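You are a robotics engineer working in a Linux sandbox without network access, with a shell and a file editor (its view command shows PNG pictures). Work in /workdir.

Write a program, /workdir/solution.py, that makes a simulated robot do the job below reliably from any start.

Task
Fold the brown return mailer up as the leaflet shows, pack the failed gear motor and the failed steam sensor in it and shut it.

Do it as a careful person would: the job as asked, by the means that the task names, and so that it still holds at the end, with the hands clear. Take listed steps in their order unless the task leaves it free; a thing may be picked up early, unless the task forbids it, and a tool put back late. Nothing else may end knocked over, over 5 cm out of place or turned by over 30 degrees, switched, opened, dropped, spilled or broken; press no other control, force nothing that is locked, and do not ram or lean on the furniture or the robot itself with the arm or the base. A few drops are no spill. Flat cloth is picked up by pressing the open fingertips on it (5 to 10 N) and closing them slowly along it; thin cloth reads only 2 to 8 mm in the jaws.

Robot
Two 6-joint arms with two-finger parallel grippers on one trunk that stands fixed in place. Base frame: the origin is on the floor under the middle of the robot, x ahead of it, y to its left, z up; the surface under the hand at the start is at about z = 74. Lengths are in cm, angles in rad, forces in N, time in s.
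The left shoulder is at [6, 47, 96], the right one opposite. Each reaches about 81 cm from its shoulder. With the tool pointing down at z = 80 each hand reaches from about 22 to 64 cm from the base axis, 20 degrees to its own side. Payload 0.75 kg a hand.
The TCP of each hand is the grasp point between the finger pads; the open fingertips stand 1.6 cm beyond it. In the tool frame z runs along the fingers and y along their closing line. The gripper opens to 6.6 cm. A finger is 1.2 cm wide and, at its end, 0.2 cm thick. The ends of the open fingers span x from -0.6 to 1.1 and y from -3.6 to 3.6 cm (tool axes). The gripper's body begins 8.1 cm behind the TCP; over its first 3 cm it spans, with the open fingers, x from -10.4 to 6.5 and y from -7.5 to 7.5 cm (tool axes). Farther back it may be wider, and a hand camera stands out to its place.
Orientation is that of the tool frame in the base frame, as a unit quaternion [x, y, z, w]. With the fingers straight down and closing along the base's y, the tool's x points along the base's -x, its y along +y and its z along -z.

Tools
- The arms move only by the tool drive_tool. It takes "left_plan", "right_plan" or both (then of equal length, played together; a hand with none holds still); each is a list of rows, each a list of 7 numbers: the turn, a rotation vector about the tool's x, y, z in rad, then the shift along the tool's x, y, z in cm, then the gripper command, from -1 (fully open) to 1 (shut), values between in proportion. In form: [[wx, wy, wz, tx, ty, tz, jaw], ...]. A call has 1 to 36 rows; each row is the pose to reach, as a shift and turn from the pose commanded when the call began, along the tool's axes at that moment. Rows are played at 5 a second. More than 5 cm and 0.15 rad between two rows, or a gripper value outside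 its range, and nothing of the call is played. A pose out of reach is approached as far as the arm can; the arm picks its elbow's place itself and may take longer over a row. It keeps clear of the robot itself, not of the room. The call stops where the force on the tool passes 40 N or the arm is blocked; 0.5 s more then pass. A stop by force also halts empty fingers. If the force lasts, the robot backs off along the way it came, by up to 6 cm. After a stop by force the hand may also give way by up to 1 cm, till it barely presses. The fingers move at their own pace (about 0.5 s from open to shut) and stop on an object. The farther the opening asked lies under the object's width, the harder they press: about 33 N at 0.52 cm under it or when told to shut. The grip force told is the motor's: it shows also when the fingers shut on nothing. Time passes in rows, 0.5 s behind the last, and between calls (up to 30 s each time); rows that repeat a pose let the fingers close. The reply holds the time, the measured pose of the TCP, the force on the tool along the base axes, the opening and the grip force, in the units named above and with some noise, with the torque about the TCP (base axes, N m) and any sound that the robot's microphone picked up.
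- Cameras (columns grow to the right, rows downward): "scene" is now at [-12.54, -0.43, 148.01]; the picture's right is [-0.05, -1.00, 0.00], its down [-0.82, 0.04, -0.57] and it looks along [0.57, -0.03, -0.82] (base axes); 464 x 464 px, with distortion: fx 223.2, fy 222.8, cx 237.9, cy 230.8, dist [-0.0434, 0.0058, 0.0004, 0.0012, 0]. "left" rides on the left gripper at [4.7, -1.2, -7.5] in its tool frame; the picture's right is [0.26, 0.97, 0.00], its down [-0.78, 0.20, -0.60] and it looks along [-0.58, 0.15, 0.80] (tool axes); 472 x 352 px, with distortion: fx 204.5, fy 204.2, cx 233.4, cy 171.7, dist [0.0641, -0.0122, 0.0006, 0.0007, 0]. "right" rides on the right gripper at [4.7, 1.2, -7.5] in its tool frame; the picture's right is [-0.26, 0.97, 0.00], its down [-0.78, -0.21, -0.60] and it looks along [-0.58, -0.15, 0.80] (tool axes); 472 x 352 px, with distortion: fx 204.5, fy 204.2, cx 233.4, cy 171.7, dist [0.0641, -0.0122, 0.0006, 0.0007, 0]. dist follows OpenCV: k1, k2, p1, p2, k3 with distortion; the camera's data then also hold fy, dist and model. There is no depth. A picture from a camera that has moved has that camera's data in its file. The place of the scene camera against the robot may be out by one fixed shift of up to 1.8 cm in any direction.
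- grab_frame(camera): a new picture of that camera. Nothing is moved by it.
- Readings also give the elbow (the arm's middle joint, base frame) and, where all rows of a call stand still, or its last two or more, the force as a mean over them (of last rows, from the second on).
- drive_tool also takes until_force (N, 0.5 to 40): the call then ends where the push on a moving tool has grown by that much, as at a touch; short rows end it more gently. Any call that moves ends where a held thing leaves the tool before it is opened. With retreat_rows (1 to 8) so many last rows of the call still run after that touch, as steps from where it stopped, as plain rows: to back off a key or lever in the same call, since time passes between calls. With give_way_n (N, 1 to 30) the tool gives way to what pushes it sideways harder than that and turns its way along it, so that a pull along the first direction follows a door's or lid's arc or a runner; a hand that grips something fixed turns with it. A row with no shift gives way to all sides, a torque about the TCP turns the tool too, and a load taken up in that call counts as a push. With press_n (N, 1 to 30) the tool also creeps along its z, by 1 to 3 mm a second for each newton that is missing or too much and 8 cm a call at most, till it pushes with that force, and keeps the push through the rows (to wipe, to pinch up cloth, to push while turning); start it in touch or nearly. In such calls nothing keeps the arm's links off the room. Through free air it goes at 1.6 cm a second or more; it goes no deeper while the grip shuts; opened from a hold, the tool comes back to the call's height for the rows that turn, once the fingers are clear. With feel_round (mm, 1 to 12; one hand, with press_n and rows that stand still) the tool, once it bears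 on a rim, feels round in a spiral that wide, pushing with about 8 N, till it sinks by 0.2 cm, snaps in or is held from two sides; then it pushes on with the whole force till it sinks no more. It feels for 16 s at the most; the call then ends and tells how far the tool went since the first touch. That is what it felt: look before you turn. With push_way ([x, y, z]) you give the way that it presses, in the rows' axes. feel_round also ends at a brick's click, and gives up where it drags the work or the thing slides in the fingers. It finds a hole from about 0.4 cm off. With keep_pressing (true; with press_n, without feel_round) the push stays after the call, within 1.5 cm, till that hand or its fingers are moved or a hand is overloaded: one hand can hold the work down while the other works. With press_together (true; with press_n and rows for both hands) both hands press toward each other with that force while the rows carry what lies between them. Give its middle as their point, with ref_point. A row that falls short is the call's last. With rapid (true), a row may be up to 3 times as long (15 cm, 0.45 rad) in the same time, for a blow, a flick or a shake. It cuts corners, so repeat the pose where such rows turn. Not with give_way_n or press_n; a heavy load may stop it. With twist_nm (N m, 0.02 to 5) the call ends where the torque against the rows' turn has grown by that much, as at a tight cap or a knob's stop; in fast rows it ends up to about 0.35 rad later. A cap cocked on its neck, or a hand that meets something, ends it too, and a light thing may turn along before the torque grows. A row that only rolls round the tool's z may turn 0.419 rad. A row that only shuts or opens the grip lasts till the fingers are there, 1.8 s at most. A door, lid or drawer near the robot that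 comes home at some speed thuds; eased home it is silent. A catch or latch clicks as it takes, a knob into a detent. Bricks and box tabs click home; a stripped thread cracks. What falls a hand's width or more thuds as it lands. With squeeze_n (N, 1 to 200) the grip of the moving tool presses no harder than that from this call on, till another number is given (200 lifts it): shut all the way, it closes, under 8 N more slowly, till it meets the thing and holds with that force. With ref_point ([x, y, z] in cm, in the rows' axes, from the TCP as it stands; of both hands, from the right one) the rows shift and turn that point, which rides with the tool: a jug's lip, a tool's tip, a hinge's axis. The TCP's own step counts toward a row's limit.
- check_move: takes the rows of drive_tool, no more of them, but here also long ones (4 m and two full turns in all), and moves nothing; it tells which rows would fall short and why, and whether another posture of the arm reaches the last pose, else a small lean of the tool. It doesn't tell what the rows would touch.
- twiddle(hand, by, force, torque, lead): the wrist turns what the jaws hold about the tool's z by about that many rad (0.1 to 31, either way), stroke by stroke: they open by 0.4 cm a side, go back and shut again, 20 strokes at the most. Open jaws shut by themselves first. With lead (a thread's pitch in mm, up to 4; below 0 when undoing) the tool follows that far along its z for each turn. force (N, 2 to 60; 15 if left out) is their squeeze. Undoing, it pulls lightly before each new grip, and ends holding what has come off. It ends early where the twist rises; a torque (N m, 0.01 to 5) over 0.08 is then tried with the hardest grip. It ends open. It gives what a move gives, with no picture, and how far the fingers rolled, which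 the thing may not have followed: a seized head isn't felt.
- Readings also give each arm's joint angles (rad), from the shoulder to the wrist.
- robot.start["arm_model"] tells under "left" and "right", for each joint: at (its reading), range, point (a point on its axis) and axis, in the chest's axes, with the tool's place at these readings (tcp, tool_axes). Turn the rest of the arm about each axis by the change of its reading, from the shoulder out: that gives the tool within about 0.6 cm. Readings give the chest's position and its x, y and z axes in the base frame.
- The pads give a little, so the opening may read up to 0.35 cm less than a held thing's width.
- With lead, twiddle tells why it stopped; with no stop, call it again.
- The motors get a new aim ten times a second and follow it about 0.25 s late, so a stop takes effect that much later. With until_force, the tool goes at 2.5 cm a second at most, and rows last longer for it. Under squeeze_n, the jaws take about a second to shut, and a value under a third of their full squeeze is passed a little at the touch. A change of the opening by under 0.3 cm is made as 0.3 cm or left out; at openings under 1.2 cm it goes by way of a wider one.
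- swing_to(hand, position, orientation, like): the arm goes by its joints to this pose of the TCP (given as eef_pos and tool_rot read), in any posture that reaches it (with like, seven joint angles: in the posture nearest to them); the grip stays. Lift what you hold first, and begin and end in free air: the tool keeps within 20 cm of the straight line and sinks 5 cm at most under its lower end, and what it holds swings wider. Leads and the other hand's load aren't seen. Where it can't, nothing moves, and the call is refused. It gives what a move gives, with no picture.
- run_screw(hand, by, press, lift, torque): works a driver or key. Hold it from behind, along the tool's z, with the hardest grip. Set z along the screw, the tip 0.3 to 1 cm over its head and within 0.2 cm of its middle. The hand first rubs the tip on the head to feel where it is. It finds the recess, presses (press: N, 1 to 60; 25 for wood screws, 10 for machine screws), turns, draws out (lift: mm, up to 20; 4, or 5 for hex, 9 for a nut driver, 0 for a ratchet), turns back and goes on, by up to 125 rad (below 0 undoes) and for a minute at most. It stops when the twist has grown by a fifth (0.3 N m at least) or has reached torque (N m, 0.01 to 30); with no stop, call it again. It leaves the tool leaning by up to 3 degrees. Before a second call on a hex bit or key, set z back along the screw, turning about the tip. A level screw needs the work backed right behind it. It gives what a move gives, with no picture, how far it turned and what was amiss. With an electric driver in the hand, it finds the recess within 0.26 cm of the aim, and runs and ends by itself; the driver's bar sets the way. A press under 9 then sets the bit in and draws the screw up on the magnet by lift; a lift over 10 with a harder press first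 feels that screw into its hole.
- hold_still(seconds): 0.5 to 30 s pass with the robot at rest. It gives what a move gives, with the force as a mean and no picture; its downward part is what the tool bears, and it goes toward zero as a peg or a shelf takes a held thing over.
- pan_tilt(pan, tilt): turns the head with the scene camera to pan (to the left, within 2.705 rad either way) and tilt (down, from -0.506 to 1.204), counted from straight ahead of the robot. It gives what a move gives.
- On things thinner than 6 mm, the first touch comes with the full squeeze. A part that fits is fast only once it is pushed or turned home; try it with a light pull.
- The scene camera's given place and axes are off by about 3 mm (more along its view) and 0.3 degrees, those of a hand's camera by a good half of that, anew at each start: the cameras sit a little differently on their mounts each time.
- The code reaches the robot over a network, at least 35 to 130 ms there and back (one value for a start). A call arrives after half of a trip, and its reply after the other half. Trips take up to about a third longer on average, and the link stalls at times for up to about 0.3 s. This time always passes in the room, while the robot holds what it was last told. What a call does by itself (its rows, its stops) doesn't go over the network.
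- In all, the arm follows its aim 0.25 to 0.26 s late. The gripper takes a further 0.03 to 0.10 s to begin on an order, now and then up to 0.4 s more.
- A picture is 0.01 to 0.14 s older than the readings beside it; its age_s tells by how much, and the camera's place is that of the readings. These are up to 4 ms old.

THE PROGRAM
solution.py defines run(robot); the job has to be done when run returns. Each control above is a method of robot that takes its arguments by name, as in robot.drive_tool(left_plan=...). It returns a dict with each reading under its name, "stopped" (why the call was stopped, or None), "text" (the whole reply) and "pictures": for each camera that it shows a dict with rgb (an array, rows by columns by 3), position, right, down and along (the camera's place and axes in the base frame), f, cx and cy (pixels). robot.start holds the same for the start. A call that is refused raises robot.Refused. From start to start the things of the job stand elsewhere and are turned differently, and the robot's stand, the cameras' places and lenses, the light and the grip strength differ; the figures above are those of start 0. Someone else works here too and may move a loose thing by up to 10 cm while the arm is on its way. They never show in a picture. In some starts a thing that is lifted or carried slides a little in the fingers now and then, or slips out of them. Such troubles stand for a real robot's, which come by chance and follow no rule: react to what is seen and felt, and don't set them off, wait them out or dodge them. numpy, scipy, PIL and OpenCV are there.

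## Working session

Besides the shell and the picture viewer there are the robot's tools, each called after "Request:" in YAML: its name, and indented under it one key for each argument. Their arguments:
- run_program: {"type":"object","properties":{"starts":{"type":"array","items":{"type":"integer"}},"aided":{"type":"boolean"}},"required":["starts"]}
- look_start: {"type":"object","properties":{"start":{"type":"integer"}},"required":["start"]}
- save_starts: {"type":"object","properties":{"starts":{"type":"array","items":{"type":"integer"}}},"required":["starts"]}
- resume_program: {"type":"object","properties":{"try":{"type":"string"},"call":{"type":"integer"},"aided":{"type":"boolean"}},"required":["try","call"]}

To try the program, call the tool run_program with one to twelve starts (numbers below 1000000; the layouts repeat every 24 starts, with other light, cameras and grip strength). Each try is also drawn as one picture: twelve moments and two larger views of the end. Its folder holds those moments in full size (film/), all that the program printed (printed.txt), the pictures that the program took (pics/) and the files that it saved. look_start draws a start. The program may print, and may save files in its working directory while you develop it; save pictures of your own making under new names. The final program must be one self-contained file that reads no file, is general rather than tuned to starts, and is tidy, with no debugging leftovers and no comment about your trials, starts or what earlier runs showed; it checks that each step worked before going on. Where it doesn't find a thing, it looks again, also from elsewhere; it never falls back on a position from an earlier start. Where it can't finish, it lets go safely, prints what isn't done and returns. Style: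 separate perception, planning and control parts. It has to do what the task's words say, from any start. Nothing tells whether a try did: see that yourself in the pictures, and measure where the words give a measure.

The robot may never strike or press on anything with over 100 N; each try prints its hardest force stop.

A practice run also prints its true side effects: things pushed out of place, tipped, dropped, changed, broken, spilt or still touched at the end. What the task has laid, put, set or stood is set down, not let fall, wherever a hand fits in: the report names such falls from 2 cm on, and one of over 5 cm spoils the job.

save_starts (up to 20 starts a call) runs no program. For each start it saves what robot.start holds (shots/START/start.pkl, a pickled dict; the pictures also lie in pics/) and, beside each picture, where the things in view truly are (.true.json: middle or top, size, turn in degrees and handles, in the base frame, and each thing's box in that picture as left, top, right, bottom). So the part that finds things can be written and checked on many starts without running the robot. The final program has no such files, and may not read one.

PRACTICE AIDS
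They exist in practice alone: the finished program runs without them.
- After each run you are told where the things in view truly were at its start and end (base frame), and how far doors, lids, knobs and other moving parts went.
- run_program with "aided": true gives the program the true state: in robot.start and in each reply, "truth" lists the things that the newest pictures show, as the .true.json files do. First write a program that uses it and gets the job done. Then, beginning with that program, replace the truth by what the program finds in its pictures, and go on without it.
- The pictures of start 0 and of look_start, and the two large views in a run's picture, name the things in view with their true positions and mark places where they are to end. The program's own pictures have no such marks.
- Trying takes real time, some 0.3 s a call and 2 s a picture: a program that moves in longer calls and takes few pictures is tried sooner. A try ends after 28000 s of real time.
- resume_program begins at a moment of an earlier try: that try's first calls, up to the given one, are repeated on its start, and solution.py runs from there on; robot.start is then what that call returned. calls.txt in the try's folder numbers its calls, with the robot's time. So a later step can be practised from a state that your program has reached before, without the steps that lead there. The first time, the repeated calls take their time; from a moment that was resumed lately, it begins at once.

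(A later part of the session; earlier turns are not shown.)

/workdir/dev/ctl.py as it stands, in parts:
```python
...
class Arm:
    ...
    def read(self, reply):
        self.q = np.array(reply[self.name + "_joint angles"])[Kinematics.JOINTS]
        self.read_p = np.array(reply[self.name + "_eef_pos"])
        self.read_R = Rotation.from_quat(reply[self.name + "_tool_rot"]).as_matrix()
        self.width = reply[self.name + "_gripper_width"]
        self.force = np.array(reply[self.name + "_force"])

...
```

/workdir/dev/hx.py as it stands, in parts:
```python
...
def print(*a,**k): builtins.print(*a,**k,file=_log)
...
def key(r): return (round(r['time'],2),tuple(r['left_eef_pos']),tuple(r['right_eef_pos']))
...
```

```bash
cd /workdir; cat dev/hx.py; echo -------; cat dev/ops.py; echo ------; cat solution.py; echo -----; cat dev/dry.py
```

```text
"""dev harness"""
import sys,os,pickle,glob,copy,builtins,traceback
from ctl import *
import lib
from lib import SH,hand_pts,HAND_BODY0
np.set_printoptions(precision=2,suppress=True,linewidth=200)
_log=open('log.txt','a',buffering=1) if 'runs' in os.getcwd() else None
def print(*a,**k): builtins.print(*a,**k,file=_log)
DRY=False;DN=-UP;L,R_=LEFT,RIGHT;LO=(0,0,-1)
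CAL={23:([-0.49,-0.26,0.02,1.84,0.11,-1.76],[1.12,0.14,-0.24,-1.98,-0.79,-1.09]),1:([-0.7,-0.71,0.7,3.23,-1.63,-0.77],[2.19,0.47,-0.5,-6.13,-0.12,-0.72]),2:([0.1,-0.3,0.16,1.01,-0.7,2.62],[-0.01,-0.01,0.36,1.49,-1.8,-1.11])}
def key(r): return (round(r['time'],2),tuple(r['left_eef_pos']),tuple(r['right_eef_pos']))
class Dev(Hands):
    def __init__(s,robot,start=23):
        s.robot=robot;s.last=robot.start;s.snaps={};s.th={};s.n=0;s.depth=0;s.shots=[];s.mem={}
        f=f'/workdir/tmp/snaps/{start}_{robot.start["time"]:.2f}.pkl';s.start=start
        if robot.start['time']>0:
            s.arms,s.n,s.th,s.mem=pickle.load(open(f,'rb'))[key(robot.start)]
        else:
            super().__init__(robot)
            if start in CAL:
                for h,o in zip((LEFT,RIGHT),CAL[start]): s[h].offset=np.radians(o);s[h].rebase()
        s.note(robot.start)
    def snap(s):
        if DRY or s.depth: return
        f=f'/workdir/tmp/snaps/{s.start}_{s.last["time"]:.2f}.pkl';d=pickle.load(open(f,'rb')) if os.path.exists(f) else {}
        d[key(s.last)]=(s.arms,s.n,s.th,s.mem);pickle.dump(d,open(f,'wb'))
    def note(s,r):
        s.fresh={}
        for t in r.get('truth') or []: s.fresh[t['name']]=s.th[t['name']]=t
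    def call(s,tool,**k):
        r=super().call(tool,**k);s.n+=1;s.note(r)
        if 'left_eef_pos' in r:s.last=r
        ex=[l for l in r['text'].split('\n') if l and not l.startswith(('time','left_','right_','chest','head pan','left joints','right joints','taken','stops so far'))]
        if ex:print('  !!',s.n,ex)
        return r
    def _wrap(name):
        def f(s,*a,**k):
            s.snap();s.depth+=1
            try:r=getattr(Hands,name)(s,*a,**k)
            finally:s.depth-=1
            s.snap();return r
        return f
    move,reach,press,wait=map(_wrap,('move','reach','press','wait'))
    def pic(s,*cs):
        for c in cs or ('scene',):
            r=s.call('grab_frame',camera=c);s.snap()
    def box(s):
        m=s.th['brown return mailer'];return vec(*m['centre'][:2],74),turn(UP,m['yaw'])
    def st(s,h,side=None): return Stance(h,*s.box(),side)
    def ang(s,k):
        n='brown return mailer '+{v:a for a,v in SH.items()}[k]
        return s.th[n]['now'] if n in s.th else np.nan
    def show(s,tag='',hands=(),keys=None,finger=None):
        m=s.th['brown return mailer'];o=f"[{s.n}] {tag} {m['centre']} {m['yaw']} t{m['tilt']} "
        o+=' '.join(f"{v}={s.th['brown return mailer '+k]['now']:.0f}"+('' if 'brown return mailer '+k in s.fresh else '?') for k,v in SH.items() if 'brown return mailer '+k in s.th and (v in keys.split() if keys else abs(s.th['brown return mailer '+k]['now'])>1))
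        for h in ([hands] if isinstance(hands,str) else hands):
            S=s.st(h);o+=f" | {h[0]} tip{S.tip(s[h],finger)} F{(S.mirror*(S.axes.T@s[h].force)).round(0)} w{s[h].width}"
        print(o)
-------
from hx import *
import hx
def sind(a): return np.sin(np.radians(a))
def cosd(a): return np.cos(np.radians(a))
def lift_edge(b,h,at,out,angle,aim,pitch=85,roll=0,hold=2,N=16,sq=8,step=0.23):
    """inner tip at `at` (x,y), outer finger toward `out`"""
    IN=tuple(-np.array(out));sg=1 if (out[1]>0 if aim==0 else out[0]>0) else -1
    if aim==-90: sg=-sg
    z0=0.32+0.95*max(0,cosd(pitch))
    def G(tilt,z=z0,w=6.6,cmd=None):
        g=S((*at,z),(aim,pitch,roll,sg*tilt),w,IN);return replace(g,opening=w if cmd is None else cmd)
    def sh(t): T=b.st(h);b.show(t+f' in{T.tip(b[h],IN)} out{T.tip(b[h],out)} w{b[h].width} t{b.last["time"]}')
    for attempt in range(3):
        S=b.st(h)
        b.reach({h:[G(-2,4),G(-2,z0+0.8)]},tries=2);b.move({h:G(-2,z0+0.05)},step=0.3)
        b.press(h,DN,N,rows=6,keep_pressing=True);sh('press')
        for i in range(3):
            e=step-(S.tip(b[h],IN)[2]-S.tip(b[h],out)[2])
            if abs(e)<0.03:break
            b.press(h,DN,N,path=[G(0)]+[G(-np.degrees(e/6.6))]*2,keep_pressing=True);sh('level')
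        b.press(h,DN,N,path=[G(0),G(0,cmd=0)],squeeze_n=sq,keep_pressing=True);sh('squeeze')
        w=max(b[h].width,0 if not hx.DRY else 6.1)
        b.press(h,DN,N,path=[G(10*k/5,w=w,cmd=0) for k in range(6)],keep_pressing=True);sh('tilt')
        if hx.DRY or b[h].width>w-0.4:break
        let_go(b,h)
    else: raise Trouble('no lift')
    n=int(angle/2.5)
    b.press(h,DN,N,path=[G(10+(angle-10)*k/n,w=w,cmd=0) for k in range(n+1)],keep_pressing=True);sh('tilt')
    if hold: b.wait(hold)
def let_go(b,h,up=3,w=6.6):
    b[h].rebase();p=b[h].pose();z=p.R[:,2];w0=b[h].width;rise=abs(p.R[2,1])*(w-w0)/2
    b.move({h:[replace(p,opening=max(w0,0 if not hx.DRY else 6.1)).shifted(UP*(0.8+rise)),replace(p,opening=w).shifted(UP*(1.2+rise)-z),replace(p,opening=w).shifted(UP*(up+rise)-4*z)]},step=1.0,squeeze_n=200)
def wall_grip(S,s,th,X=10,r=4.2,beta=55,w=0,back=0):
    return S((X+back*cosd(beta),s*(4.9+(r+back*sind(beta))*cosd(th)),0.15+(r+back*sind(beta))*sind(th)),(0,beta,0,s*(th-90)),w)
------
import sys; sys.path.insert(0,'/workdir/dev')
from ops import *
def run(robot):
    b=Dev(robot,23);h=LEFT;S=b.st(h);IN=(0,-1,0);out=(0,1,0)
    def G(tilt): return replace(S((9.4,4.25,0.4),(0,85,0,tilt),6.0,IN),opening=0)
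    for i in range(7):
        b.press(h,DN,18,path=[G(0),G(1.2)],keep_pressing=True)
        print(b.n,S.tip(b[h],IN),S.tip(b[h],out),b[h].width,b.last[h+'_grip_force'],[(k,b.ang(k)) for k in('B','lbe','lw','L','lo','rbe')])
        if i in(0,2,4):b.pic(h)
-----
"""dry.py START [TIME]: kinematic dry run of solution.py (from a snapshot if TIME is given)"""
import sys;sys.path.insert(0,'/workdir/dev')
import os;os.chdir('/workdir/tmp')
from hx import *
import hx,ctl,json,runpy
from scipy.spatial.transform import Rotation as Rot
class Fake:
    class Refused(Exception):pass
    def __init__(s,n,t=None):
        s.start=pickle.load(open(f'/workdir/shots/{n}/start.pkl','rb'));th={}
        for f in glob.glob(f'/workdir/shots/{n}/pics/*.true.json'):
            for x in json.load(open(f))['things']: th[x['name']]=x
        s.K={h:Kinematics(s.start['arm_model'][h],vec(0,0,96)) for h in SIDE}
        if t:
            d=pickle.load(open(f'/workdir/tmp/snaps/{n}_{t:.2f}.pkl','rb'));k=list(d)[-1];arms,_,th,_=d[k];s.start['time']=k[0]
            for h,a in arms.items():
                s.start[h+'_eef_pos']=list(a.read_p);s.start[h+'_tool_rot']=list(Rot.from_matrix(a.read_R).as_quat());s.start[h+'_joint angles']=list(np.insert(a.q,2,0));s.start[h+'_gripper_width']=a.width
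        for k in SH: th.setdefault('brown return mailer '+k,{'name':'brown return mailer '+k,'now':0.})
        s.start['truth']=list(th.values());s.r=dict(s.start);s.r['text']='';s.n=0;s.now={};s.k={}
        s.c={h:(np.array(s.r[h+'_eef_pos']),Rot.from_quat(s.r[h+'_tool_rot']).as_matrix()) for h in s.K}
    def check(s,h,p,R,jaw,q):
        a=s.dev[h];D,t=a.kin.displacement(q,a.offset);P=(p+hand_pts(jaw)@R.T)@D.T+t;s.now[h]=P;m=[]
        if ((P[:,0]<17.8)&(P[:,2]<84)).any():m.append('platform')
        if P[HAND_BODY0:,2].min()<74.3:m.append('table')
        if OTHER[h] in s.now:
            d=np.linalg.norm(P[:,None]-s.now[OTHER[h]][None],axis=2).min()
            if d<1.5:m.append(f'hands{d:.0f}')
        if abs(q[4])<0.15:m.append('wrist singular')
        k=(s.dev.n,tuple(m))
        if m and k!=s.k.get(h):builtins.print('   CHECK call',s.dev.n+1,h,m,p,q)
        s.k[h]=k
    def drive_tool(s,**k):
        H=[h for h in s.K if h+'_plan' in k];N=len(k[H[0]+'_plan']);c0=dict(s.c);pr={h:np.zeros(7) for h in H}
        for i in range(N):
            for h in H:
                p0,R0=c0[h];q=np.array(s.r[h+'_joint angles'])[Kinematics.JOINTS];r=np.array(k[h+'_plan'][i]);p=p0+R0@r[3:6];R=R0@from_rotvec(r[:3]);q,e=s.K[h].solve(p,R,q)
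                if np.linalg.norm(r[3:6]-pr[h][3:6])>5 or np.linalg.norm(rotvec(from_rotvec(pr[h][:3]).T@from_rotvec(r[:3])))>0.15:print('ROW TOO LONG',h)
                pr[h]=r;s.check(h,p,R,r[6],q);s.c[h]=(p,R);s.r[h+'_joint angles']=list(np.insert(q,2,0));s.r[h+'_gripper_width']=round((1-r[6])*3.3,2)
        for h in H:
            p,R=s.c[h];q=np.array(s.r[h+'_joint angles'])[Kinematics.JOINTS]
            if 'press_n' in k: s.dev[h].lag*=0
            else:
                D,t=s.K[h].displacement(q,-s.dev[h].lag);p=D@p+t;R=D@R;s.r[h+'_joint angles']=list(np.insert(q-s.dev[h].lag,2,0))
            s.r[h+'_eef_pos']=list(p);s.r[h+'_tool_rot']=list(Rot.from_matrix(R).as_quat())
        s.r['time']+=0.5+0.2*N
        return dict(s.r)
    def __getattr__(s,n): return lambda **k: dict(s.r,pictures=s.start['pictures'])
hx.DRY=True
f=Fake(int(sys.argv[1]),float(sys.argv[2]) if len(sys.argv)>2 else None)
_i=Dev.__init__
def init(s,*a,**k): _i(s,*a,**k);f.dev=s
Dev.__init__=init
runpy.run_path('/workdir/solution.py')['run'](f);print('time',f.r['time'])
```

View /workdir/start0/pics/000_scene.png

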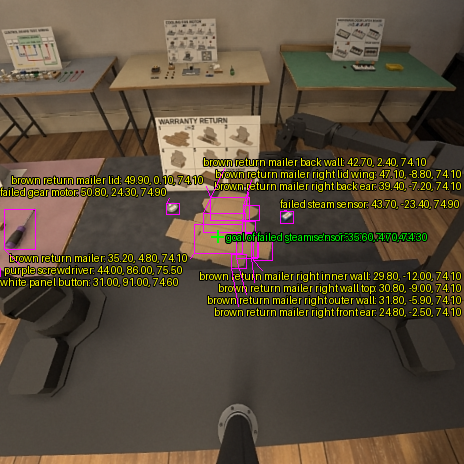

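```bash
cd /workdir; cat dev/lib.py; cat dev/fit1.py; cat dev/ik.py; cat dev/mont.py; cat dev/sn.py; ls runs | tail -12; ls runs/034_start23 runs/034_start23/pics; cat runs/034_start23/log.txt
```

```text
import numpy as np, cv2, pickle, builtins
_log=open('log.txt','a',buffering=1) if 'runs' in __import__('os').getcwd() else None
def print(*a,**k): builtins.print(*a,**k,file=_log)
from scipy.spatial.transform import Rotation as Rot
np.set_printoptions(precision=2,suppress=True,linewidth=200)
A=lambda *a: np.array(a,float)
def unit(v): v=np.asarray(v,float); return v/np.linalg.norm(v)
def frame(z, x=None, y=None):
    z=unit(z)
    if x is None:
        x=np.cross(y,z)
    x=np.array(x,float);x=unit(x-z*(x@z))
    return np.column_stack([x,np.cross(z,x),z])
def rot(axis,deg): return Rot.from_rotvec(unit(axis)*np.radians(deg)).as_matrix()
def rv(R): return Rot.from_matrix(R).as_rotvec()
def rod(a,t):
    K=np.array([[0,-a[2],a[1]],[a[2],0,-a[0]],[-a[1],a[0],0]]);return np.eye(3)+np.sin(t)*K+(1-np.cos(t))*K@K
class Kin:
    J=[0,1,3,4,5,6]
    def __init__(s,m):
        s.at=np.array(m['at'])[s.J];s.rng=np.array(m['range'])[s.J];s.pt=np.array(m['point'])[s.J]+[0,0,96];s.ax=np.array([unit(m['axis'][j]) for j in s.J])
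        s.tcp=np.array(m['tcp'])+[0,0,96];s.R=Rot.from_matrix(np.array(m['tool_axes']).T).as_matrix()
    def fk(s,q,full=False):
        R=np.eye(3);t=np.zeros(3);P=[];Ax=[]
        for i in range(6):
            P.append(R@s.pt[i]+t);Ax.append(R@s.ax[i])
            Ri=rod(s.ax[i],q[i]-s.at[i]);t=t+R@(s.pt[i]-Ri@s.pt[i]);R=R@Ri
        p=R@s.tcp+t
        return (p,R@s.R,np.array(P),np.array(Ax)) if full else (p,R@s.R)
    def jac(s,q):
        p,R,P,Ax=s.fk(q,True);return np.vstack([np.cross(Ax,p-P).T,Ax.T])
    def ik(s,p,R,q,n=60):
        q=np.array(q,float)
        for _ in range(n):
            p0,R0,P,Ax=s.fk(q,True);e=np.r_[p-p0,20*rv(R@R0.T)]
            if np.linalg.norm(e)<1e-2:break
            J=np.vstack([np.cross(Ax,p0-P).T,20*Ax.T])
            d=np.linalg.solve(J.T@J+0.5*np.eye(6),J.T@e);d*=min(1,0.3/np.abs(d).max())
            q=np.clip(q+d,s.rng[:,0],s.rng[:,1])
        return q,np.linalg.norm(e)
def project(cam,P):
    d=np.atleast_2d(P)-cam['position'];z=d@cam['along'];x=d@cam['right']/z;y=d@cam['down']/z
    k1,k2,p1,p2,k3=cam['dist'];r=x*x+y*y;g=1+k1*r+k2*r*r+k3*r**3
    return np.c_[cam['cx']+cam['f']*(x*g+2*p1*x*y+p2*(r+2*x*x)),cam['cy']+cam['fy']*(y*g+p1*(r+2*y*y)+2*p2*x*y)]
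def rays(cam,uv):
    K=np.array([[cam['f'],0,cam['cx']],[0,cam['fy'],cam['cy']],[0,0,1]])
    n=cv2.undistortPointsIter(np.asarray(uv,float).reshape(-1,1,2),K,np.array(cam['dist'],float),None,None,(3,30,1e-6)).reshape(-1,2)
    return n[:,:1]*cam['right']+n[:,1:]*cam['down']+np.array(cam['along'])
SH={'front wall':'F','back wall':'B','lid':'L','tuck flap':'T','left front ear':'lfe','right front ear':'rfe','left back ear':'lbe','right back ear':'rbe',
 'left outer wall':'lo','left wall top':'lt','left inner wall':'li','right outer wall':'ro','right wall top':'rt','right inner wall':'ri','left lid wing':'lw','right lid wing':'rw'}
KP=A(60,240,210,30,100,15);LAG=A(1.5,11,7.5,2,4,1)*1e-3
DRY=False;PLAT_X=17.8;PLAT_Z=84
def _box(x,y,z,d=1.5):
    g=[np.linspace(a,b,max(2,int(abs(b-a)/d)+1)) for a,b in(x,y,z)];G=np.stack(np.meshgrid(*g,indexing='ij'),-1)
    m=np.ones(G.shape[:3],bool);m[1:-1,1:-1,1:-1]=False;return G[m]
BODY=np.vstack([_box((-2.3,2.5),(-7.7,7.7),(-10.2,-7.6)),_box((4,6.5),(-2,2),(-9.3,-7)),_box((-10.8,-6),(-2.2,2.2),(-14,-9.8)),_box((-4,2),(-2,2),(-14,-10)),_box((-2.8,2.8),(-2.8,2.8),(-23,-14))])
FING=np.array([(x*(0.6+0.35*min(d,6.3))+0.25,0.1+y*(0.1+0.42*min(d,6.2)),1.6-d) for d in np.arange(0,9.1,1) for x in(-1,0,1) for y in(0,1)])
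HAND_BODY0=2*len(FING)
def hand_pts(jaw):
    w=(1-jaw)*3.3/2;f=FING+[0,w,0];return np.vstack([f,f*[1,-1,1],BODY])
class Bot:
    def __init__(s,robot,cmd=None):
        s.r=robot;s.last=robot.start;s.n=0
        s.cmd={h:s.pose(h) for h in('left','right')} if cmd is None else cmd
        s.jaw={h:(1.0 if s.last[h+'_gripper_width']<0.2 else 1-s.last[h+'_gripper_width']/3.3) for h in('left','right')}
        s.jaw={h:float(np.clip(v,-1,1)) for h,v in s.jaw.items()}
        s.th={};s.rec=[];s.note(s.last);s.hist=[]
        am=robot.start.get('arm_model') or pickle.load(open('/workdir/shots/23/start.pkl','rb'))['arm_model']
        s.K={h:Kin(am[h]) for h in s.cmd};s.des={};s.q={};s.lag={}
        for h in s.K: s.sync(h)
    def pose(s,h): return np.array(s.last[h+'_eef_pos']),Rot.from_quat(s.last[h+'_tool_rot']).as_matrix()
    def note(s,r):
        s.fresh={}
        for t in r.get('truth') or []:
            s.fresh[t['name']]=s.th[t['name']]=t
    def call(s,name,**k):
        r=getattr(s.r,name)(**k);s.n+=1;s.note(r)
        if 'left_eef_pos' in r:s.last=r
        ex=[l for l in r['text'].split('\n') if not l.startswith(('time','left_','right_','chest','head pan','left joints','right joints','taken','stops so far'))]
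        if ex:print('  !!',s.n,ex)
        s.rec.append((name,k,{a:v for a,v in r.items() if a not in('pictures','text')}))
        return r
    def pic(s,c='scene'):
        return s.call('grab_frame',camera=c)['pictures'][c]
    def box(s):
        m=s.th['brown return mailer'];a=np.radians(m['yaw']);c=np.array(m['centre'],float);c[2]=74
        return c,np.array([[np.cos(a),-np.sin(a),0],[np.sin(a),np.cos(a),0],[0,0,1]])
    def angles(s):
        o=' '.join(f"{v}={s.fresh['brown return mailer '+k]['now']:.1f}" for k,v in SH.items() if 'brown return mailer '+k in s.fresh)
        m=s.fresh.get('brown return mailer')
        return (f"{m['centre']} {m['yaw']} t{m['tilt']} " if m else '')+o
    def show(s,tag='',hands=('left','right')):
        o=f"[{s.n}] {tag} t={s.last['time']}"
        for h in hands:
            p,R=s.pose(h);o+=f" | {h[0]} p{p} e{p-s.des[h][0]} F{np.array(s.last[h+'_force']).round(0)} w{s.last[h+'_gripper_width']}"
        print(o,'|',s.angles())
    def check(s,h,p,R,jaw,q):
        s.now=getattr(s,'now',{});P=p+hand_pts(jaw)@R.T;s.now[h]=P;m=[]
        if ((P[:,0]<PLAT_X)&(P[:,2]<PLAT_Z)).any():m.append('platform')
        if P[HAND_BODY0:,2].min()<74.3:m.append('table')
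        o='left' if h=='right' else 'right'
        if o in s.now:
            d=np.linalg.norm(P[:,None]-s.now[o][None],axis=2).min()
            if d<1.5:m.append(f'hands{d:.0f}')
        if abs(q[4])<0.15:m.append('wrist singular')
        k=(s.n,h,tuple(m))
        if m and k!=getattr(s,'_k',{}).get(h):builtins.print('   CHECK call',s.n+1,h,m,p,q)
        s._k={**getattr(s,'_k',{}),h:k}
    def sync(s,h):
        s.cmd[h]=s.pose(h);s.des[h]=(*s.pose(h),s.jaw[h],np.zeros(3));s.q[h]=np.array(s.last[h+'_joint angles'])[Kin.J];s.lag[h]=np.zeros(6)
    def adopt(s,h):
        p,R=s.pose(h);q=np.array(s.last[h+'_joint angles'])[Kin.J];dx=s.K[h].jac(q)@s.lag[h]
        s.cmd[h]=(p+dx[:3],Rot.from_rotvec(dx[3:]).as_matrix()@R);s.des[h]=(p,R,s.jaw[h],np.zeros(3));s.q[h]=q
    def servo(s,tol=0.15,n=3,**k):
        H=[h for h in('left','right') if h in k];T={h:(k[h] if isinstance(k[h],tuple) else k[h][-1]) for h in H}
        for h in H:s.adopt(h)
        s.go(**k)
        for i in range(n):
            bad={h:T[h] for h in H if np.linalg.norm(s.pose(h)[0]-T[h][0])>tol or np.linalg.norm(rv(s.pose(h)[1].T@T[h][1]))>0.03}
            if not bad:break
            for h in bad:s.adopt(h)
            s.go(**bad)
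    def press(s,h,way,N,rows=8,shift=(0,0,0),jaw=None,**k):
        R=s.pose(h)[1];q0=np.array(s.last[h+'_joint angles'])[Kin.J];j=s.jaw[h] if jaw is None else jaw
        r=s.call('drive_tool',**{h+'_plan':[[0,0,0,*map(float,R.T@np.array(shift,float)*(i+1)/rows),float(j)] for i in range(rows)]},push_way=list(map(float,R.T@unit(way))),press_n=N,**k)
        s.jaw[h]=j;s.lag[h]=np.clip(s.lag[h]+3*(np.array(s.last[h+'_joint angles'])[Kin.J]-q0),-LAG,LAG);s.adopt(h)
        if DRY:s.r.c[h]=s.cmd[h]
        return r
    def go(s,left=None,right=None,v=3.0,w=0.12,**kw):
        """each: list of (p,R[,jaw[,F]]) waypoints"""
        W={h:x for h,x in(('left',left),('right',right)) if x is not None}
        W={h:([x] if isinstance(x,tuple) else x) for h,x in W.items()}
        rows={h:[] for h in W};cur={h:s.des[h] for h in W}
        for i in range(max(len(x) for x in W.values())):
            nx={}
            for h in W:
                a=W[h][min(i,len(W[h])-1)]
                nx[h]=(cur[h][0] if a[0] is None else np.array(a[0],float),cur[h][1] if a[1] is None else a[1],a[2] if len(a)>2 and a[2] is not None else cur[h][2],np.array(a[3],float) if len(a)>3 else np.zeros(3))
            n=max(1,max(int(np.ceil(max(np.linalg.norm(nx[h][0]-cur[h][0])/v,np.linalg.norm(rv(cur[h][1].T@nx[h][1]))/w,np.linalg.norm(nx[h][3]-cur[h][3])/4))) for h in W))
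            for h in W:
                d=rv(cur[h][1].T@nx[h][1]);K=s.K[h]
                for k in range(1,n+1):
                    p=cur[h][0]+(nx[h][0]-cur[h][0])*k/n;R=cur[h][1]@Rot.from_rotvec(d*k/n).as_matrix();F=cur[h][3]+(nx[h][3]-cur[h][3])*k/n
                    q,e=K.ik(p,R,s.q[h])
                    if e>0.5: raise Exception(f'IK {h} {p} {e} {q}')
                    if DRY: s.check(h,p,R,nx[h][2],q)
                    s.lag[h]=np.clip(s.lag[h]+3*(q-s.q[h]),-LAG,LAG);s.q[h]=q
                    J=K.jac(q);dx=J@(s.lag[h]+(J[:3].T@F/100+J[3:].T@np.cross(R@A(0,0,0.016),F))/KP)
                    rows[h].append((p+dx[:3],Rot.from_rotvec(dx[3:]).as_matrix()@R,nx[h][2]))
            cur=nx
        N=len(next(iter(rows.values())))
        for h in W: s.des[h]=cur[h]
        for a in range(0,N,36):
            k={}
            for h in W:
                p0,R0=s.cmd[h]
                k[h+'_plan']=[[*map(float,rv(R0.T@R)),*map(float,R0.T@(p-p0)),float(j)] for p,R,j in rows[h][a:a+36]]
            r=s.call('drive_tool',**k,**kw)
            for h in W:
                p,R,j=rows[h][a:a+36][-1];s.cmd[h]=(p,R);s.jaw[h]=j
                if any(x.startswith(h+' hand out of reach') for x in r): s.sync(h)
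            s.hist.append((s.n,dict(s.cmd),dict(s.jaw),dict(s.des)))
            if r['stopped']:
                for h in s.cmd: s.sync(h)
                break
        return r
    def save(s): pickle.dump((s.hist,s.rec),open('hist.pkl','wb'))
def ori(az,el,roll=0):
    a,e=np.radians([az,el]);z=A(np.cos(e)*np.cos(a),np.cos(e)*np.sin(a),-np.sin(e));x=-A(np.sin(e)*np.cos(a),np.sin(e)*np.sin(a),np.cos(e))
    return frame(z,x)@rot([0,0,1],roll)
class Fr:
    def __init__(s,c,R): s.c=c;s.R=R
    def __call__(s,p,O,jaw=1,f=0,F=(0,0,0)):
        """tip (finger f: -1,0,1 along tool y; 'lo' the lower one) at p in this frame"""
        R=s.R@O
        if f=='lo': f=-np.sign(R[2,1])
        w=(1-jaw)*3.3
        return (s.c+s.R@np.array(p,float)-R@A(0,f*w/2,1.6),R,jaw,s.R@A(*F))
    def tip(s,b,h,f=0):
        p,R=b.pose(h)
        if f=='lo': f=-np.sign(R[2,1])
        return s.R.T@(p+R@A(0,f*b.last[h+'_gripper_width']/2,1.6)-s.c)
def boxfr(x,y,yaw):
    return Fr(A(x,y,74),rot([0,0,1],yaw))
def pick(b,keys):
    a=b.angles();return a.split(' t')[0]+' '+' '.join(x for x in a.split() if x.split('=')[0] in keys.split())

def ang(b,k):
    n='brown return mailer '+{v:a for a,v in SH.items()}[k]
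    return b.fresh[n]['now'] if n in b.fresh else np.nan
def touch(b,h,F,L,p,f='lo',step=0.4,tol=0.22):
    """descend from p; returns tip reading at contact"""
    p=np.array(p,float)
    for i in range(8):
        b.go(**{h:L(p)});t=F.tip(b,h,f)
        if t[2]-p[2]>tol and i: return t
        p[2]-=step
    return t
from lib import *
from fit0 import samples,moved
from scipy.ndimage import map_coordinates
half=[(1.1,-10.7),(8,-10.65),(10,-10.3),(12.4,-8.9),(12.4,-5.4),None,(12.5,-5),(14.05,-5),None,(14.1,-4.65),(20.35,-4.35),(20.35,-1),None,(20.35,1),(20.35,4.35),(14.1,4.65),None,(14.05,5),(12.5,5),None,(12.4,5.4),(12.4,8.9),(10,10.3),(8.5,10.45),None,(8.3,11.25),(9.2,11.8),(10,12.5),(11,13.7),(11.85,15),(11.85,17.9),(7.2,19.5),None,(6.6,20.5),(6.6,23.4),(6.2,24.5),(5,25.3),None,(5,25.35),(0,25.35)]
P0,N0=samples(half)
def edges(cc,g,P,N,r):
    H,W=g.shape;d=P-cc['position'];ok=d@cc['along']>0.5*np.linalg.norm(d,axis=1)
    u=project(cc,P);T=np.cross(N,[0,0,1]);t=project(cc,P+0.05*T)-u;n=np.c_[t[:,1],-t[:,0]];n/=np.linalg.norm(n,axis=1)[:,None];n*=np.sign(((project(cc,P+0.05*N)-u)*n).sum(1))[:,None]
    ok&=(u[:,0]>4)&(u[:,0]<W-5)&(u[:,1]>4)&(u[:,1]<H-5)
    s=np.arange(-r-3,r+3.01,0.5);q=u[:,None]+n[:,None]*s[None,:,None];v=map_coordinates(g,[q[...,1],q[...,0]],order=1,mode='nearest')
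    gr=v[:,4:-8]-v[:,8:-4];k=gr.argmax(1);i=np.arange(len(k));kk=np.clip(k,1,gr.shape[1]-2)
    a,b,cx=gr[i,kk-1],gr[i,kk],gr[i,kk+1];off=s[6:-6][kk]+0.5*np.clip(0.5*(a-cx)/np.minimum(a-2*b+cx,-1e-6),-1,1)
    ok&=(b>15)&(v[i,kk+12]>28)&(v[i,kk]>70)
    return ok,u,n,off
def campose(K,c,q,dq,m):
    p0,R0=K.fk(q);p1,R1=K.fk(q+dq);D=R1@R0.T;pos=p1+D@(c['position']-p0)+R1@m[:3];D=R1@Rot.from_rotvec(m[3:]).as_matrix()@R0.T
    return dict(c,position=pos,**{k:D@c[k] for k in('right','down','along')})
def grav(K,q):
    p,R,P,Ax=K.fk(q,True)
    M=[(1.5,(P[1]+P[2])/2),(1.2,(P[2]+P[4])/2),(0.4,P[4]),(0.9,p-13*R[:,2])];first=[1,2,3,5]
    t=np.zeros(6)
    for (m,c),f in zip(M,first):
        for j in range(f+1):t[j]+=Ax[j]@np.cross((c-P[j])/100,[0,0,-9.81*m])
    return t
if __name__=='__main__':
    B={23:(35.1,-1.9,-82),1:(35.2,-6.2,-109),2:(39.8,-1.9,-121)};ALL={}
    for st in B:
        S,s0=pickle.load(open(f'/workdir/runs/028_start{st}/views.pkl','rb'));K={h:Kin(s0['arm_model'][h]) for h in('left','right')};V=[]
        for h,c,r in S:
            c={k:np.array(v) if k!='rgb' else v for k,v in c.items()};im=c['rgb'].astype('f');V.append((h,c,np.array(r[h+'_joint angles'])[Kin.J],cv2.GaussianBlur(im[:,:,0]-0.3*im[:,:,2],(0,0),0.8)))
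        sig=np.r_[[0.05,0.05,0.006],np.tile(np.r_[[0.03]*6,[0.15]*3,[0.003]*3],2)];x=np.zeros(27)
        def cam(x,v):
            o=3 if v[0]=='left' else 15;return campose(K[v[0]],v[1],v[2],x[o:o+6],x[o+6:o+12])
        def pts(x):
            R=rot([0,0,1],B[st][2]+np.degrees(x[2]));return P0@R.T+[B[st][0]+x[0],B[st][1]+x[1],74],N0@R.T
        for r in(24,20,16,12,8,6,5,4):
            P,N=pts(x);Js=[];os=[];ids=[]
            for i,v in enumerate(V):
                ok,u,n,off=edges(cam(x,v),v[3],P,N,r);J=np.zeros((ok.sum(),27));o=3 if v[0]=='left' else 15
                if not ok.any():continue
                for j in [0,1,2,*range(o,o+12)]:
                    y=x.copy();y[j]+=1e-4;J[:,j]=((project(cam(y,v),pts(y)[0][ok])-u[ok])*n[ok]).sum(1)/1e-4
                Js.append(J);os.append(off[ok]);ids+=[i]*ok.sum()
            J=np.vstack(Js);o=np.concatenate(os);dx=np.zeros(27);Pr=np.diag(1/sig**2)
            for sc in(r,r/2,r/3):
                w=0.05/(1+((o-J@dx)/sc)**2)**2;dx=np.linalg.solve(J.T@(J*w[:,None])+Pr,J.T@(w*o)-Pr@x)
            x+=dx
        res=o-J@dx;ids=np.array(ids)
        print(st,x[:3],'L',np.degrees(x[3:9]),x[9:12],'R',np.degrees(x[15:21]),x[21:24]);print('  med res',np.array([np.median(np.abs(res[ids==i])) for i in range(32)]))
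        # per view residual pose
        P,N=pts(x);out=[]
        for i,v in enumerate(V):
            c=cam(x,v);y=np.zeros(6)
            for r in(6,4,3,3):
                cc=moved(c,y);ok,u,n,off=edges(cc,v[3],P,N,r);J=np.stack([((project(moved(c,y+e*1e-3),P)-u)*n).sum(1)/1e-3 for e in np.eye(6)],1)[ok];o=off[ok];dx=np.zeros(6);Pr=np.diag(1/A(.5,.5,.5,.03,.03,.03)**2)
                for sc in(r,r/2,0.8):
                    w=1/(1+((o-J@dx)/sc)**2)**2;dx=np.linalg.solve(J.T@(J*w[:,None])+Pr,J.T@(w*o)-Pr@y)
                y+=dx
            tip=K[v[0]].fk(v[2]);tip=tip[0]+1.6*tip[1][:,2];dt=y[:3]+np.cross(y[3:],tip-c['position'])
            out.append(np.r_[dt,np.degrees(y[3:]),np.median(np.abs(o-J@dx))])
            ALL[st,i]=(v[0],v[1],v[2],moved(c,y),J.T@(J*w[:,None]),K[v[0]])
        out=np.array(out);print('  per-view rms L',np.sqrt((out[::2]**2).mean(0)),'R',np.sqrt((out[1::2]**2).mean(0)))
    pickle.dump(ALL,open('/workdir/tmp/all.pkl','wb'))
from ops import *
m=pickle.load(open('/workdir/shots/23/start.pkl','rb'))['arm_model']
K={h:Kinematics(m[h],vec(0,0,96)) for h in SIDE}
def free(h):
    k=copy.deepcopy(K[h]);k.range[3]=k.range[5]=(-9,9);k.range[4]=(-3,3);return k
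KF={h:free(h) for h in SIDE}
def scan(h,goals,tag=''):
    q=vec(-0.75*SIDE[h]*(-1 if 0 else 1)*-1,0.3,1.4,0,1.4,-0.75*SIDE[h]*-1) if 0 else vec(-0.78*SIDE[h]*-1,0.3,1.4,0,1.4,0.78*SIDE[h])
    q=vec(0.76,0.3,1.4,0,1.4,0.76);p,R,_=KF[h].chain(q);cur=Goal(p,R,0);out=[]
    for g in goals:
        for k in range(1,11):
            x=between(cur,g,k/10);q,e=KF[h].solve(x.p,x.R,q)
        cur=g;out.append(f"{np.degrees(q).round().astype(int)}"+(f'!{e:.0f}' if e>0.5 else ''))
    print(tag,h,' '.join(out))
def ST(h,x=36,y=0,yaw=-90): return Stance(h,vec(x,y,74),turn(UP,yaw))
import sys,cv2,numpy as np,glob
# mont.py run cols scale names...
def mont(ims,cols):
    h=max(i.shape[0] for i in ims);w=max(i.shape[1] for i in ims)
    ims=[cv2.copyMakeBorder(i,0,h-i.shape[0],0,w-i.shape[1],0) for i in ims]
    while len(ims)%cols: ims.append(np.zeros_like(ims[0]))
    return np.vstack([np.hstack(ims[i:i+cols]) for i in range(0,len(ims),cols)])
if __name__=='__main__':
    run=glob.glob(f'/workdir/runs/{sys.argv[1]}_*')[0];cols=int(sys.argv[2]);sc=float(sys.argv[3]);ims=[]
    for n in sys.argv[4:]:
        for f in sorted(glob.glob(f'{run}/pics/*{n}*.png')):
            im=cv2.imread(f)
            if 'scene' in f:
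                import json;from lib import project
                c={k:np.array(v) for k,v in json.load(open(f[:-3]+'json')).items()};u=project(c,[[37,0,80]])[0].astype(int)
                im=cv2.resize(cv2.getRectSubPix(im,(157,117),(float(u[0]),float(u[1]))),(472,352),interpolation=cv2.INTER_CUBIC)
            else: im=im[::-1,::-1].copy()
            im=(255*(im/255.)**0.75).astype(np.uint8)
            im=cv2.resize(im,None,fx=sc,fy=sc,interpolation=cv2.INTER_CUBIC)
            cv2.putText(im,f.split('/')[-1][:-4],(4,16),0,0.55,(0,255,255),2);ims.append(im)
    cv2.imwrite('/workdir/tmp/a.png',mont(ims,cols))
from hx import *
def snaps(start):
    o=[]
    for f in glob.glob(f'/workdir/tmp/snaps/{start}_*.pkl'):
        for k,v in pickle.load(open(f,'rb')).items(): o.append((os.path.getmtime(f),k[0],v))
    return sorted(o,key=lambda a:a[:2])
026_start23
027_start23
028_start1
028_start2
028_start23
029_start23
030_start23
031_start23
032_start23
033_start23
034_start23
035_start23
runs/034_start23:
calls.txt
film
film.png
log.txt
pics
printed.txt
solution.py

runs/034_start23/pics:
000_left.json
000_left.png
000_right.json
000_right.png
000_scene.json
000_scene.png
[6] press in[9.2  4.47 0.46] out[ 9.15 11.06  0.28] w6.59 t11.4 [35.1, -1.9, 74.2] -82.0 t0 
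[7] level in[9.2  4.47 0.47] out[ 9.16 11.05  0.26] w6.59 t12.5 [35.1, -1.9, 74.2] -82.0 t0 
[8] squeeze in[9.24 4.54 0.47] out[ 9.21 10.41  0.21] w5.88 t18.1 [35.2, -2.0, 74.2] -82.0 t0 
[9] tilt in[9.14 4.55 0.45] out[9.05 9.06 1.04] w4.55 t20.3 [35.3, -2.0, 74.2] -82.0 t0 lbe=1
[15] press in[9.48 4.19 0.42] out[ 9.43 10.78  0.18] w6.59 t28.3 [35.2, -1.9, 74.2] -82.0 t0 lbe=1
[16] squeeze in[9.5  4.22 0.45] out[ 9.49 10.31  0.22] w6.1 t33.9 [35.4, -2.0, 74.2] -82.0 t0 lbe=1
[17] tilt in[9.43 4.28 0.45] out[9.32 9.34 1.13] w5.11 t36.0 [35.4, -2.0, 74.2] -82.0 t0 
[22] press in[8.81 4.52 0.44] out[ 8.74 11.11  0.27] w6.59 t43.3 [35.3, -2.0, 74.2] -81.0 t0 
[23] level in[8.81 4.52 0.46] out[ 8.72 11.1   0.24] w6.59 t44.3 [35.3, -2.0, 74.2] -81.0 t0 
[24] squeeze in[8.81 4.45 0.45] out[ 8.81 10.4   0.2 ] w5.96 t49.9 [35.3, -2.0, 74.2] -82.0 t0 
[25] tilt in[8.85 4.47 0.44] out[8.81 8.91 1.03] w4.48 t52.2 [35.5, -2.2, 74.2] -82.0 t0 
```

```bash
cd /workdir; python - <<'E'
import re
s=open('dev/hx.py').read()
s=s.replace("""            s.arms,s.n,s.th,s.mem=pickle.load(open(f,'rb'))[key(robot.start)]
""","""            s.arms,s.n,s.th,s.mem=find_snap(start,key(robot.start))
            for a in s.arms.values(): a.read(robot.start)
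""")
s=s.replace("class Dev(Hands):","""def find_snap(start,k):
    best=None
    for f in sorted(glob.glob(f'/workdir/tmp/snaps/{start}_*.pkl'),key=os.path.getmtime):
        t=float(f.split('_')[-1][:-4])
        if abs(t-k[0])>1.5: continue
        for kk,v in pickle.load(open(f,'rb')).items():
            d=abs(kk[0]-k[0])*0.3+np.linalg.norm(np.r_[kk[1],kk[2]]-np.r_[k[1],k[2]])
            if best is None or d<=best[0]: best=(d,v,kk)
    print('snap',k,best[2],best[1][1])
    return best[1]
class Dev(Hands):""")
open('dev/hx.py','w').write(s)
E
cat runs/035_start23/printed.txt | tail -5; cat runs/034_start23/calls.txt | head -12; python dev/dry.py 23 18.1
```

```text
    b=Dev(robot,23);h=LEFT;S=b.st(h);IN=(0,-1,0);out=(0,1,0)
  File "/workdir/dev/hx.py", line 17, in __init__
    s.arms,s.n,s.th,s.mem=pickle.load(open(f,'rb'))[key(robot.start)]
                          ~~~~~~~~~~~~~~~~~~~~~~~~~^^^^^^^^^^^^^^^^^^
KeyError: (18.1, (41.34, 8.45, 75.67), (37.93, -24.39, 95.33))
1 3.6 s drive_tool
2 6.8 s drive_tool
3 7.6 s drive_tool
4 8.4 s drive_tool
5 9.7 s drive_tool
6 11.4 s drive_tool
7 12.5 s drive_tool
8 18.1 s drive_tool
9 20.3 s drive_tool
10 22.5 s drive_tool
11 23.7 s drive_tool
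12 24.5 s drive_tool
snap (18.1, (np.float64(41.36), np.float64(8.45), np.float64(75.66)), (np.float64(37.91), np.float64(-24.39), np.float64(95.32))) (18.1, (41.36, 8.45, 75.66), (37.91, -24.39, 95.32)) 8
9 [9.23 7.47 0.39] [9.23 7.47 0.39] 0.0 0.0 [('B', 0.0), ('lbe', 0.1), ('lw', 0.0), ('L', 0.0), ('lo', -0.0), ('rbe', -0.0)]
11 [9.25 7.47 0.44] [9.25 7.47 0.44] 0.0 0.0 [('B', 0.0), ('lbe', 0.1), ('lw', 0.0), ('L', 0.0), ('lo', -0.0), ('rbe', -0.0)]
12 [9.26 7.47 0.49] [9.26 7.47 0.49] 0.0 0.0 [('B', 0.0), ('lbe', 0.1), ('lw', 0.0), ('L', 0.0), ('lo', -0.0), ('rbe', -0.0)]
14 [9.27 7.47 0.55] [9.27 7.47 0.55] 0.0 0.0 [('B', 0.0), ('lbe', 0.1), ('lw', 0.0), ('L', 0.0), ('lo', -0.0), ('rbe', -0.0)]
15 [9.28 7.47 0.6 ] [9.28 7.47 0.6 ] 0.0 0.0 [('B', 0.0), ('lbe', 0.1), ('lw', 0.0), ('L', 0.0), ('lo', -0.0), ('rbe', -0.0)]
17 [9.3  7.46 0.65] [9.3  7.46 0.65] 0.0 0.0 [('B', 0.0), ('lbe', 0.1), ('lw', 0.0), ('L', 0.0), ('lo', -0.0), ('rbe', -0.0)]
18 [9.31 7.46 0.71] [9.31 7.46 0.71] 0.0 0.0 [('B', 0.0), ('lbe', 0.1), ('lw', 0.0), ('L', 0.0), ('lo', -0.0), ('rbe', -0.0)]
time 22.999999999999996
```

Request:
resume_program:
  try: "034_start23"
  call: 8
  aided: true

```text
start 23: the program ran to its end; ended at 26 s after 10 calls; force stops 0; side effects: wr box left side is still touched; picture: runs/036_start23/film.png
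truly, at the start (base frame, cm): brown return mailer middle [35.1, -1.9, 74.1], turned -82.0 degrees; failed gear motor middle [39.5, 29.3, 74.9], turned -104.0 degrees; brown return mailer inside top [35.5, -1.9, 74.3], turned -82.0 degrees; failed steam sensor middle [30.6, -28.9, 74.9], turned -89.0 degrees; brown return mailer right inner wall middle [37.6, -19.4, 74.1], turned to -0.0 degrees (shut 90.0, open 0.0); brown return mailer right wall top middle [37.2, -16.2, 74.1], turned to -0.0 degrees (shut 90.0, open 0.0); brown return mailer right outer wall middle [36.7, -13.0, 74.1], turned to -0.0 degrees (shut 90.0, open 0.0); brown return mailer right front ear middle [29.0, -13.0, 74.1], turned to -0.0 degrees (shut 90.0, open 0.0); brown return mailer right back ear middle [44.1, -10.8, 74.1], turned to 0.0 degrees (shut 90.0, open 0.0); brown return mailer left inner wall middle [32.6, 15.5, 74.1], turned to -0.0 degrees (shut 90.0, open 0.0); brown return mailer left wall top middle [33.0, 12.4, 74.1], turned to -0.0 degrees (shut 90.0, open 0.0); brown return mailer left outer wall middle [33.5, 9.2, 74.1], turned to -0.0 degrees (shut 90.0, open 0.0); brown return mailer left front ear middle [26.1, 7.0, 74.1], turned to -0.0 degrees (shut 90.0, open 0.0); brown return mailer left back ear middle [41.2, 9.2, 74.1], turned to 0.0 degrees (shut 90.0, open 0.0); brown return mailer right lid wing middle [51.7, -8.9, 74.1], turned to 0.0 degrees (shut 90.0, open 0.0); brown return mailer front wall middle [27.4, -3.0, 74.1], turned to 0.0 degrees (shut 90.0, open 0.0)
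truly, at the end (base frame, cm): brown return mailer middle [36.3, -2.5, 74.2], turned -83.0 degrees; failed gear motor middle [39.5, 29.3, 74.9], turned -104.0 degrees; brown return mailer inside top [36.7, -2.4, 74.3], turned -83.0 degrees; failed steam sensor middle [30.6, -28.9, 74.9], turned -89.0 degrees; brown return mailer left back ear middle [42.6, 8.5, 74.2], turned to 0.6 degrees (shut 90.0, open 0.0); brown return mailer left outer wall middle [34.9, 8.7, 74.1], turned to -0.0 degrees (shut 90.0, open 0.0); brown return mailer left wall top middle [34.4, 11.9, 74.2], turned to 1.0 degrees (shut 90.0, open 0.0); brown return mailer left inner wall middle [34.0, 15.0, 74.2], turned to -0.0 degrees (shut 90.0, open 0.0); brown return mailer back wall middle [44.0, -1.5, 74.1], turned to 0.0 degrees (shut 90.0, open 0.0); brown return mailer left lid wing middle [50.4, 8.7, 74.2], turned to 0.1 degrees (shut 90.0, open 0.0); brown return mailer left front ear middle [27.4, 6.6, 74.2], turned to 0.1 degrees (shut 90.0, open 0.0); brown return mailer lid middle [51.6, -0.5, 74.2], turned to 0.0 degrees (shut 90.0, open 0.0); brown return mailer front wall middle [28.6, -3.5, 74.2], turned to 0.2 degrees (shut 90.0, open 0.0); brown return mailer right back ear middle [45.1, -11.6, 74.2], turned to 0.0 degrees (shut 90.0, open 0.0); brown return mailer tuck flap middle [58.8, 0.4, 74.2], turned to -0.0 degrees (shut 90.0, open 0.0); brown return mailer right outer wall middle [37.7, -13.7, 74.2], turned to -0.0 degrees (shut 90.0, open 0.0)
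truly, parts that move: brown return mailer right inner wall turns from 90 (shut) to 0 (open) degrees: -0 at the start, -0 to -0 on the way, -0 at the end; brown return mailer right wall top turns from 90 (shut) to 0 (open) degrees: -0 at the start, -0 to -0 on the way, -0 at the end; brown return mailer right outer wall turns from 90 (shut) to 0 (open) degrees: -0 at the start, -0 to -0 on the way, -0 at the end; brown return mailer right front ear turns from 90 (shut) to 0 (open) degrees: -0 at the start, -0 to -0 on the way, -0 at the end; brown return mailer right back ear turns from 90 (shut) to 0 (open) degrees: 0 at the start, 0 to 0 on the way, 0 at the end; brown return mailer left inner wall turns from 90 (shut) to 0 (open) degrees: -0 at the start, -0 to -0 on the way, -0 at the end; brown return mailer left wall top turns from 90 (shut) to 0 (open) degrees: -0 at the start, -0 to 1 on the way, 1 at the end; brown return mailer left outer wall turns from 90 (shut) to 0 (open) degrees: -0 at the start, -0 to 0.1 on the way, -0 at the end
```

```bash
cd /workdir; dev/lg; python dev/mont.py 036 2 1.3 left
```

```text
/workdir/runs/036_start23
snap (18.1, (41.34, 8.45, 75.67), (37.93, -24.39, 95.33)) (18.1, (41.36, 8.45, 75.66), (37.91, -24.39, 95.32)) 8
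9 [9.24 4.53 0.45] [ 9.2  10.41  0.27] 5.88 9.0 [('B', 0.5), ('lbe', 0.7), ('lw', 0.0), ('L', 0.0), ('lo', -0.0), ('rbe', -0.0)]
11 [9.24 4.53 0.47] [ 9.21 10.41  0.43] 5.88 8.9 [('B', 1.7), ('lbe', 1.7), ('lw', 0.0), ('L', 0.0), ('lo', -0.0), ('rbe', -0.0)]
12 [9.21 4.56 0.45] [ 9.17 10.41  0.54] 5.85 6.4 [('B', 0.6), ('lbe', 1.5), ('lw', 0.0), ('L', 0.0), ('lo', 0.0), ('rbe', -0.0)]
14 [9.18 4.58 0.44] [9.1  9.57 0.6 ] 5.0 4.4 [('B', 0.1), ('lbe', 0.6), ('lw', 0.1), ('L', -0.0), ('lo', 0.1), ('rbe', -0.0)]
15 [9.   4.76 0.47] [8.93 8.64 0.69] 3.89 4.8 [('B', 0.1), ('lbe', 0.6), ('lw', 0.1), ('L', 0.0), ('lo', -0.0), ('rbe', -0.0)]
17 [8.73 5.18 0.48] [8.69 7.83 0.69] 2.66 3.8 [('B', 0.1), ('lbe', 0.6), ('lw', 0.1), ('L', -0.0), ('lo', -0.0), ('rbe', -0.0)]
18 [8.48 5.64 0.46] [8.46 7.04 0.61] 1.41 3.5 [('B', 0.0), ('lbe', 0.6), ('lw', 0.1), ('L', 0.0), ('lo', -0.0), ('rbe', 0.0)]
```

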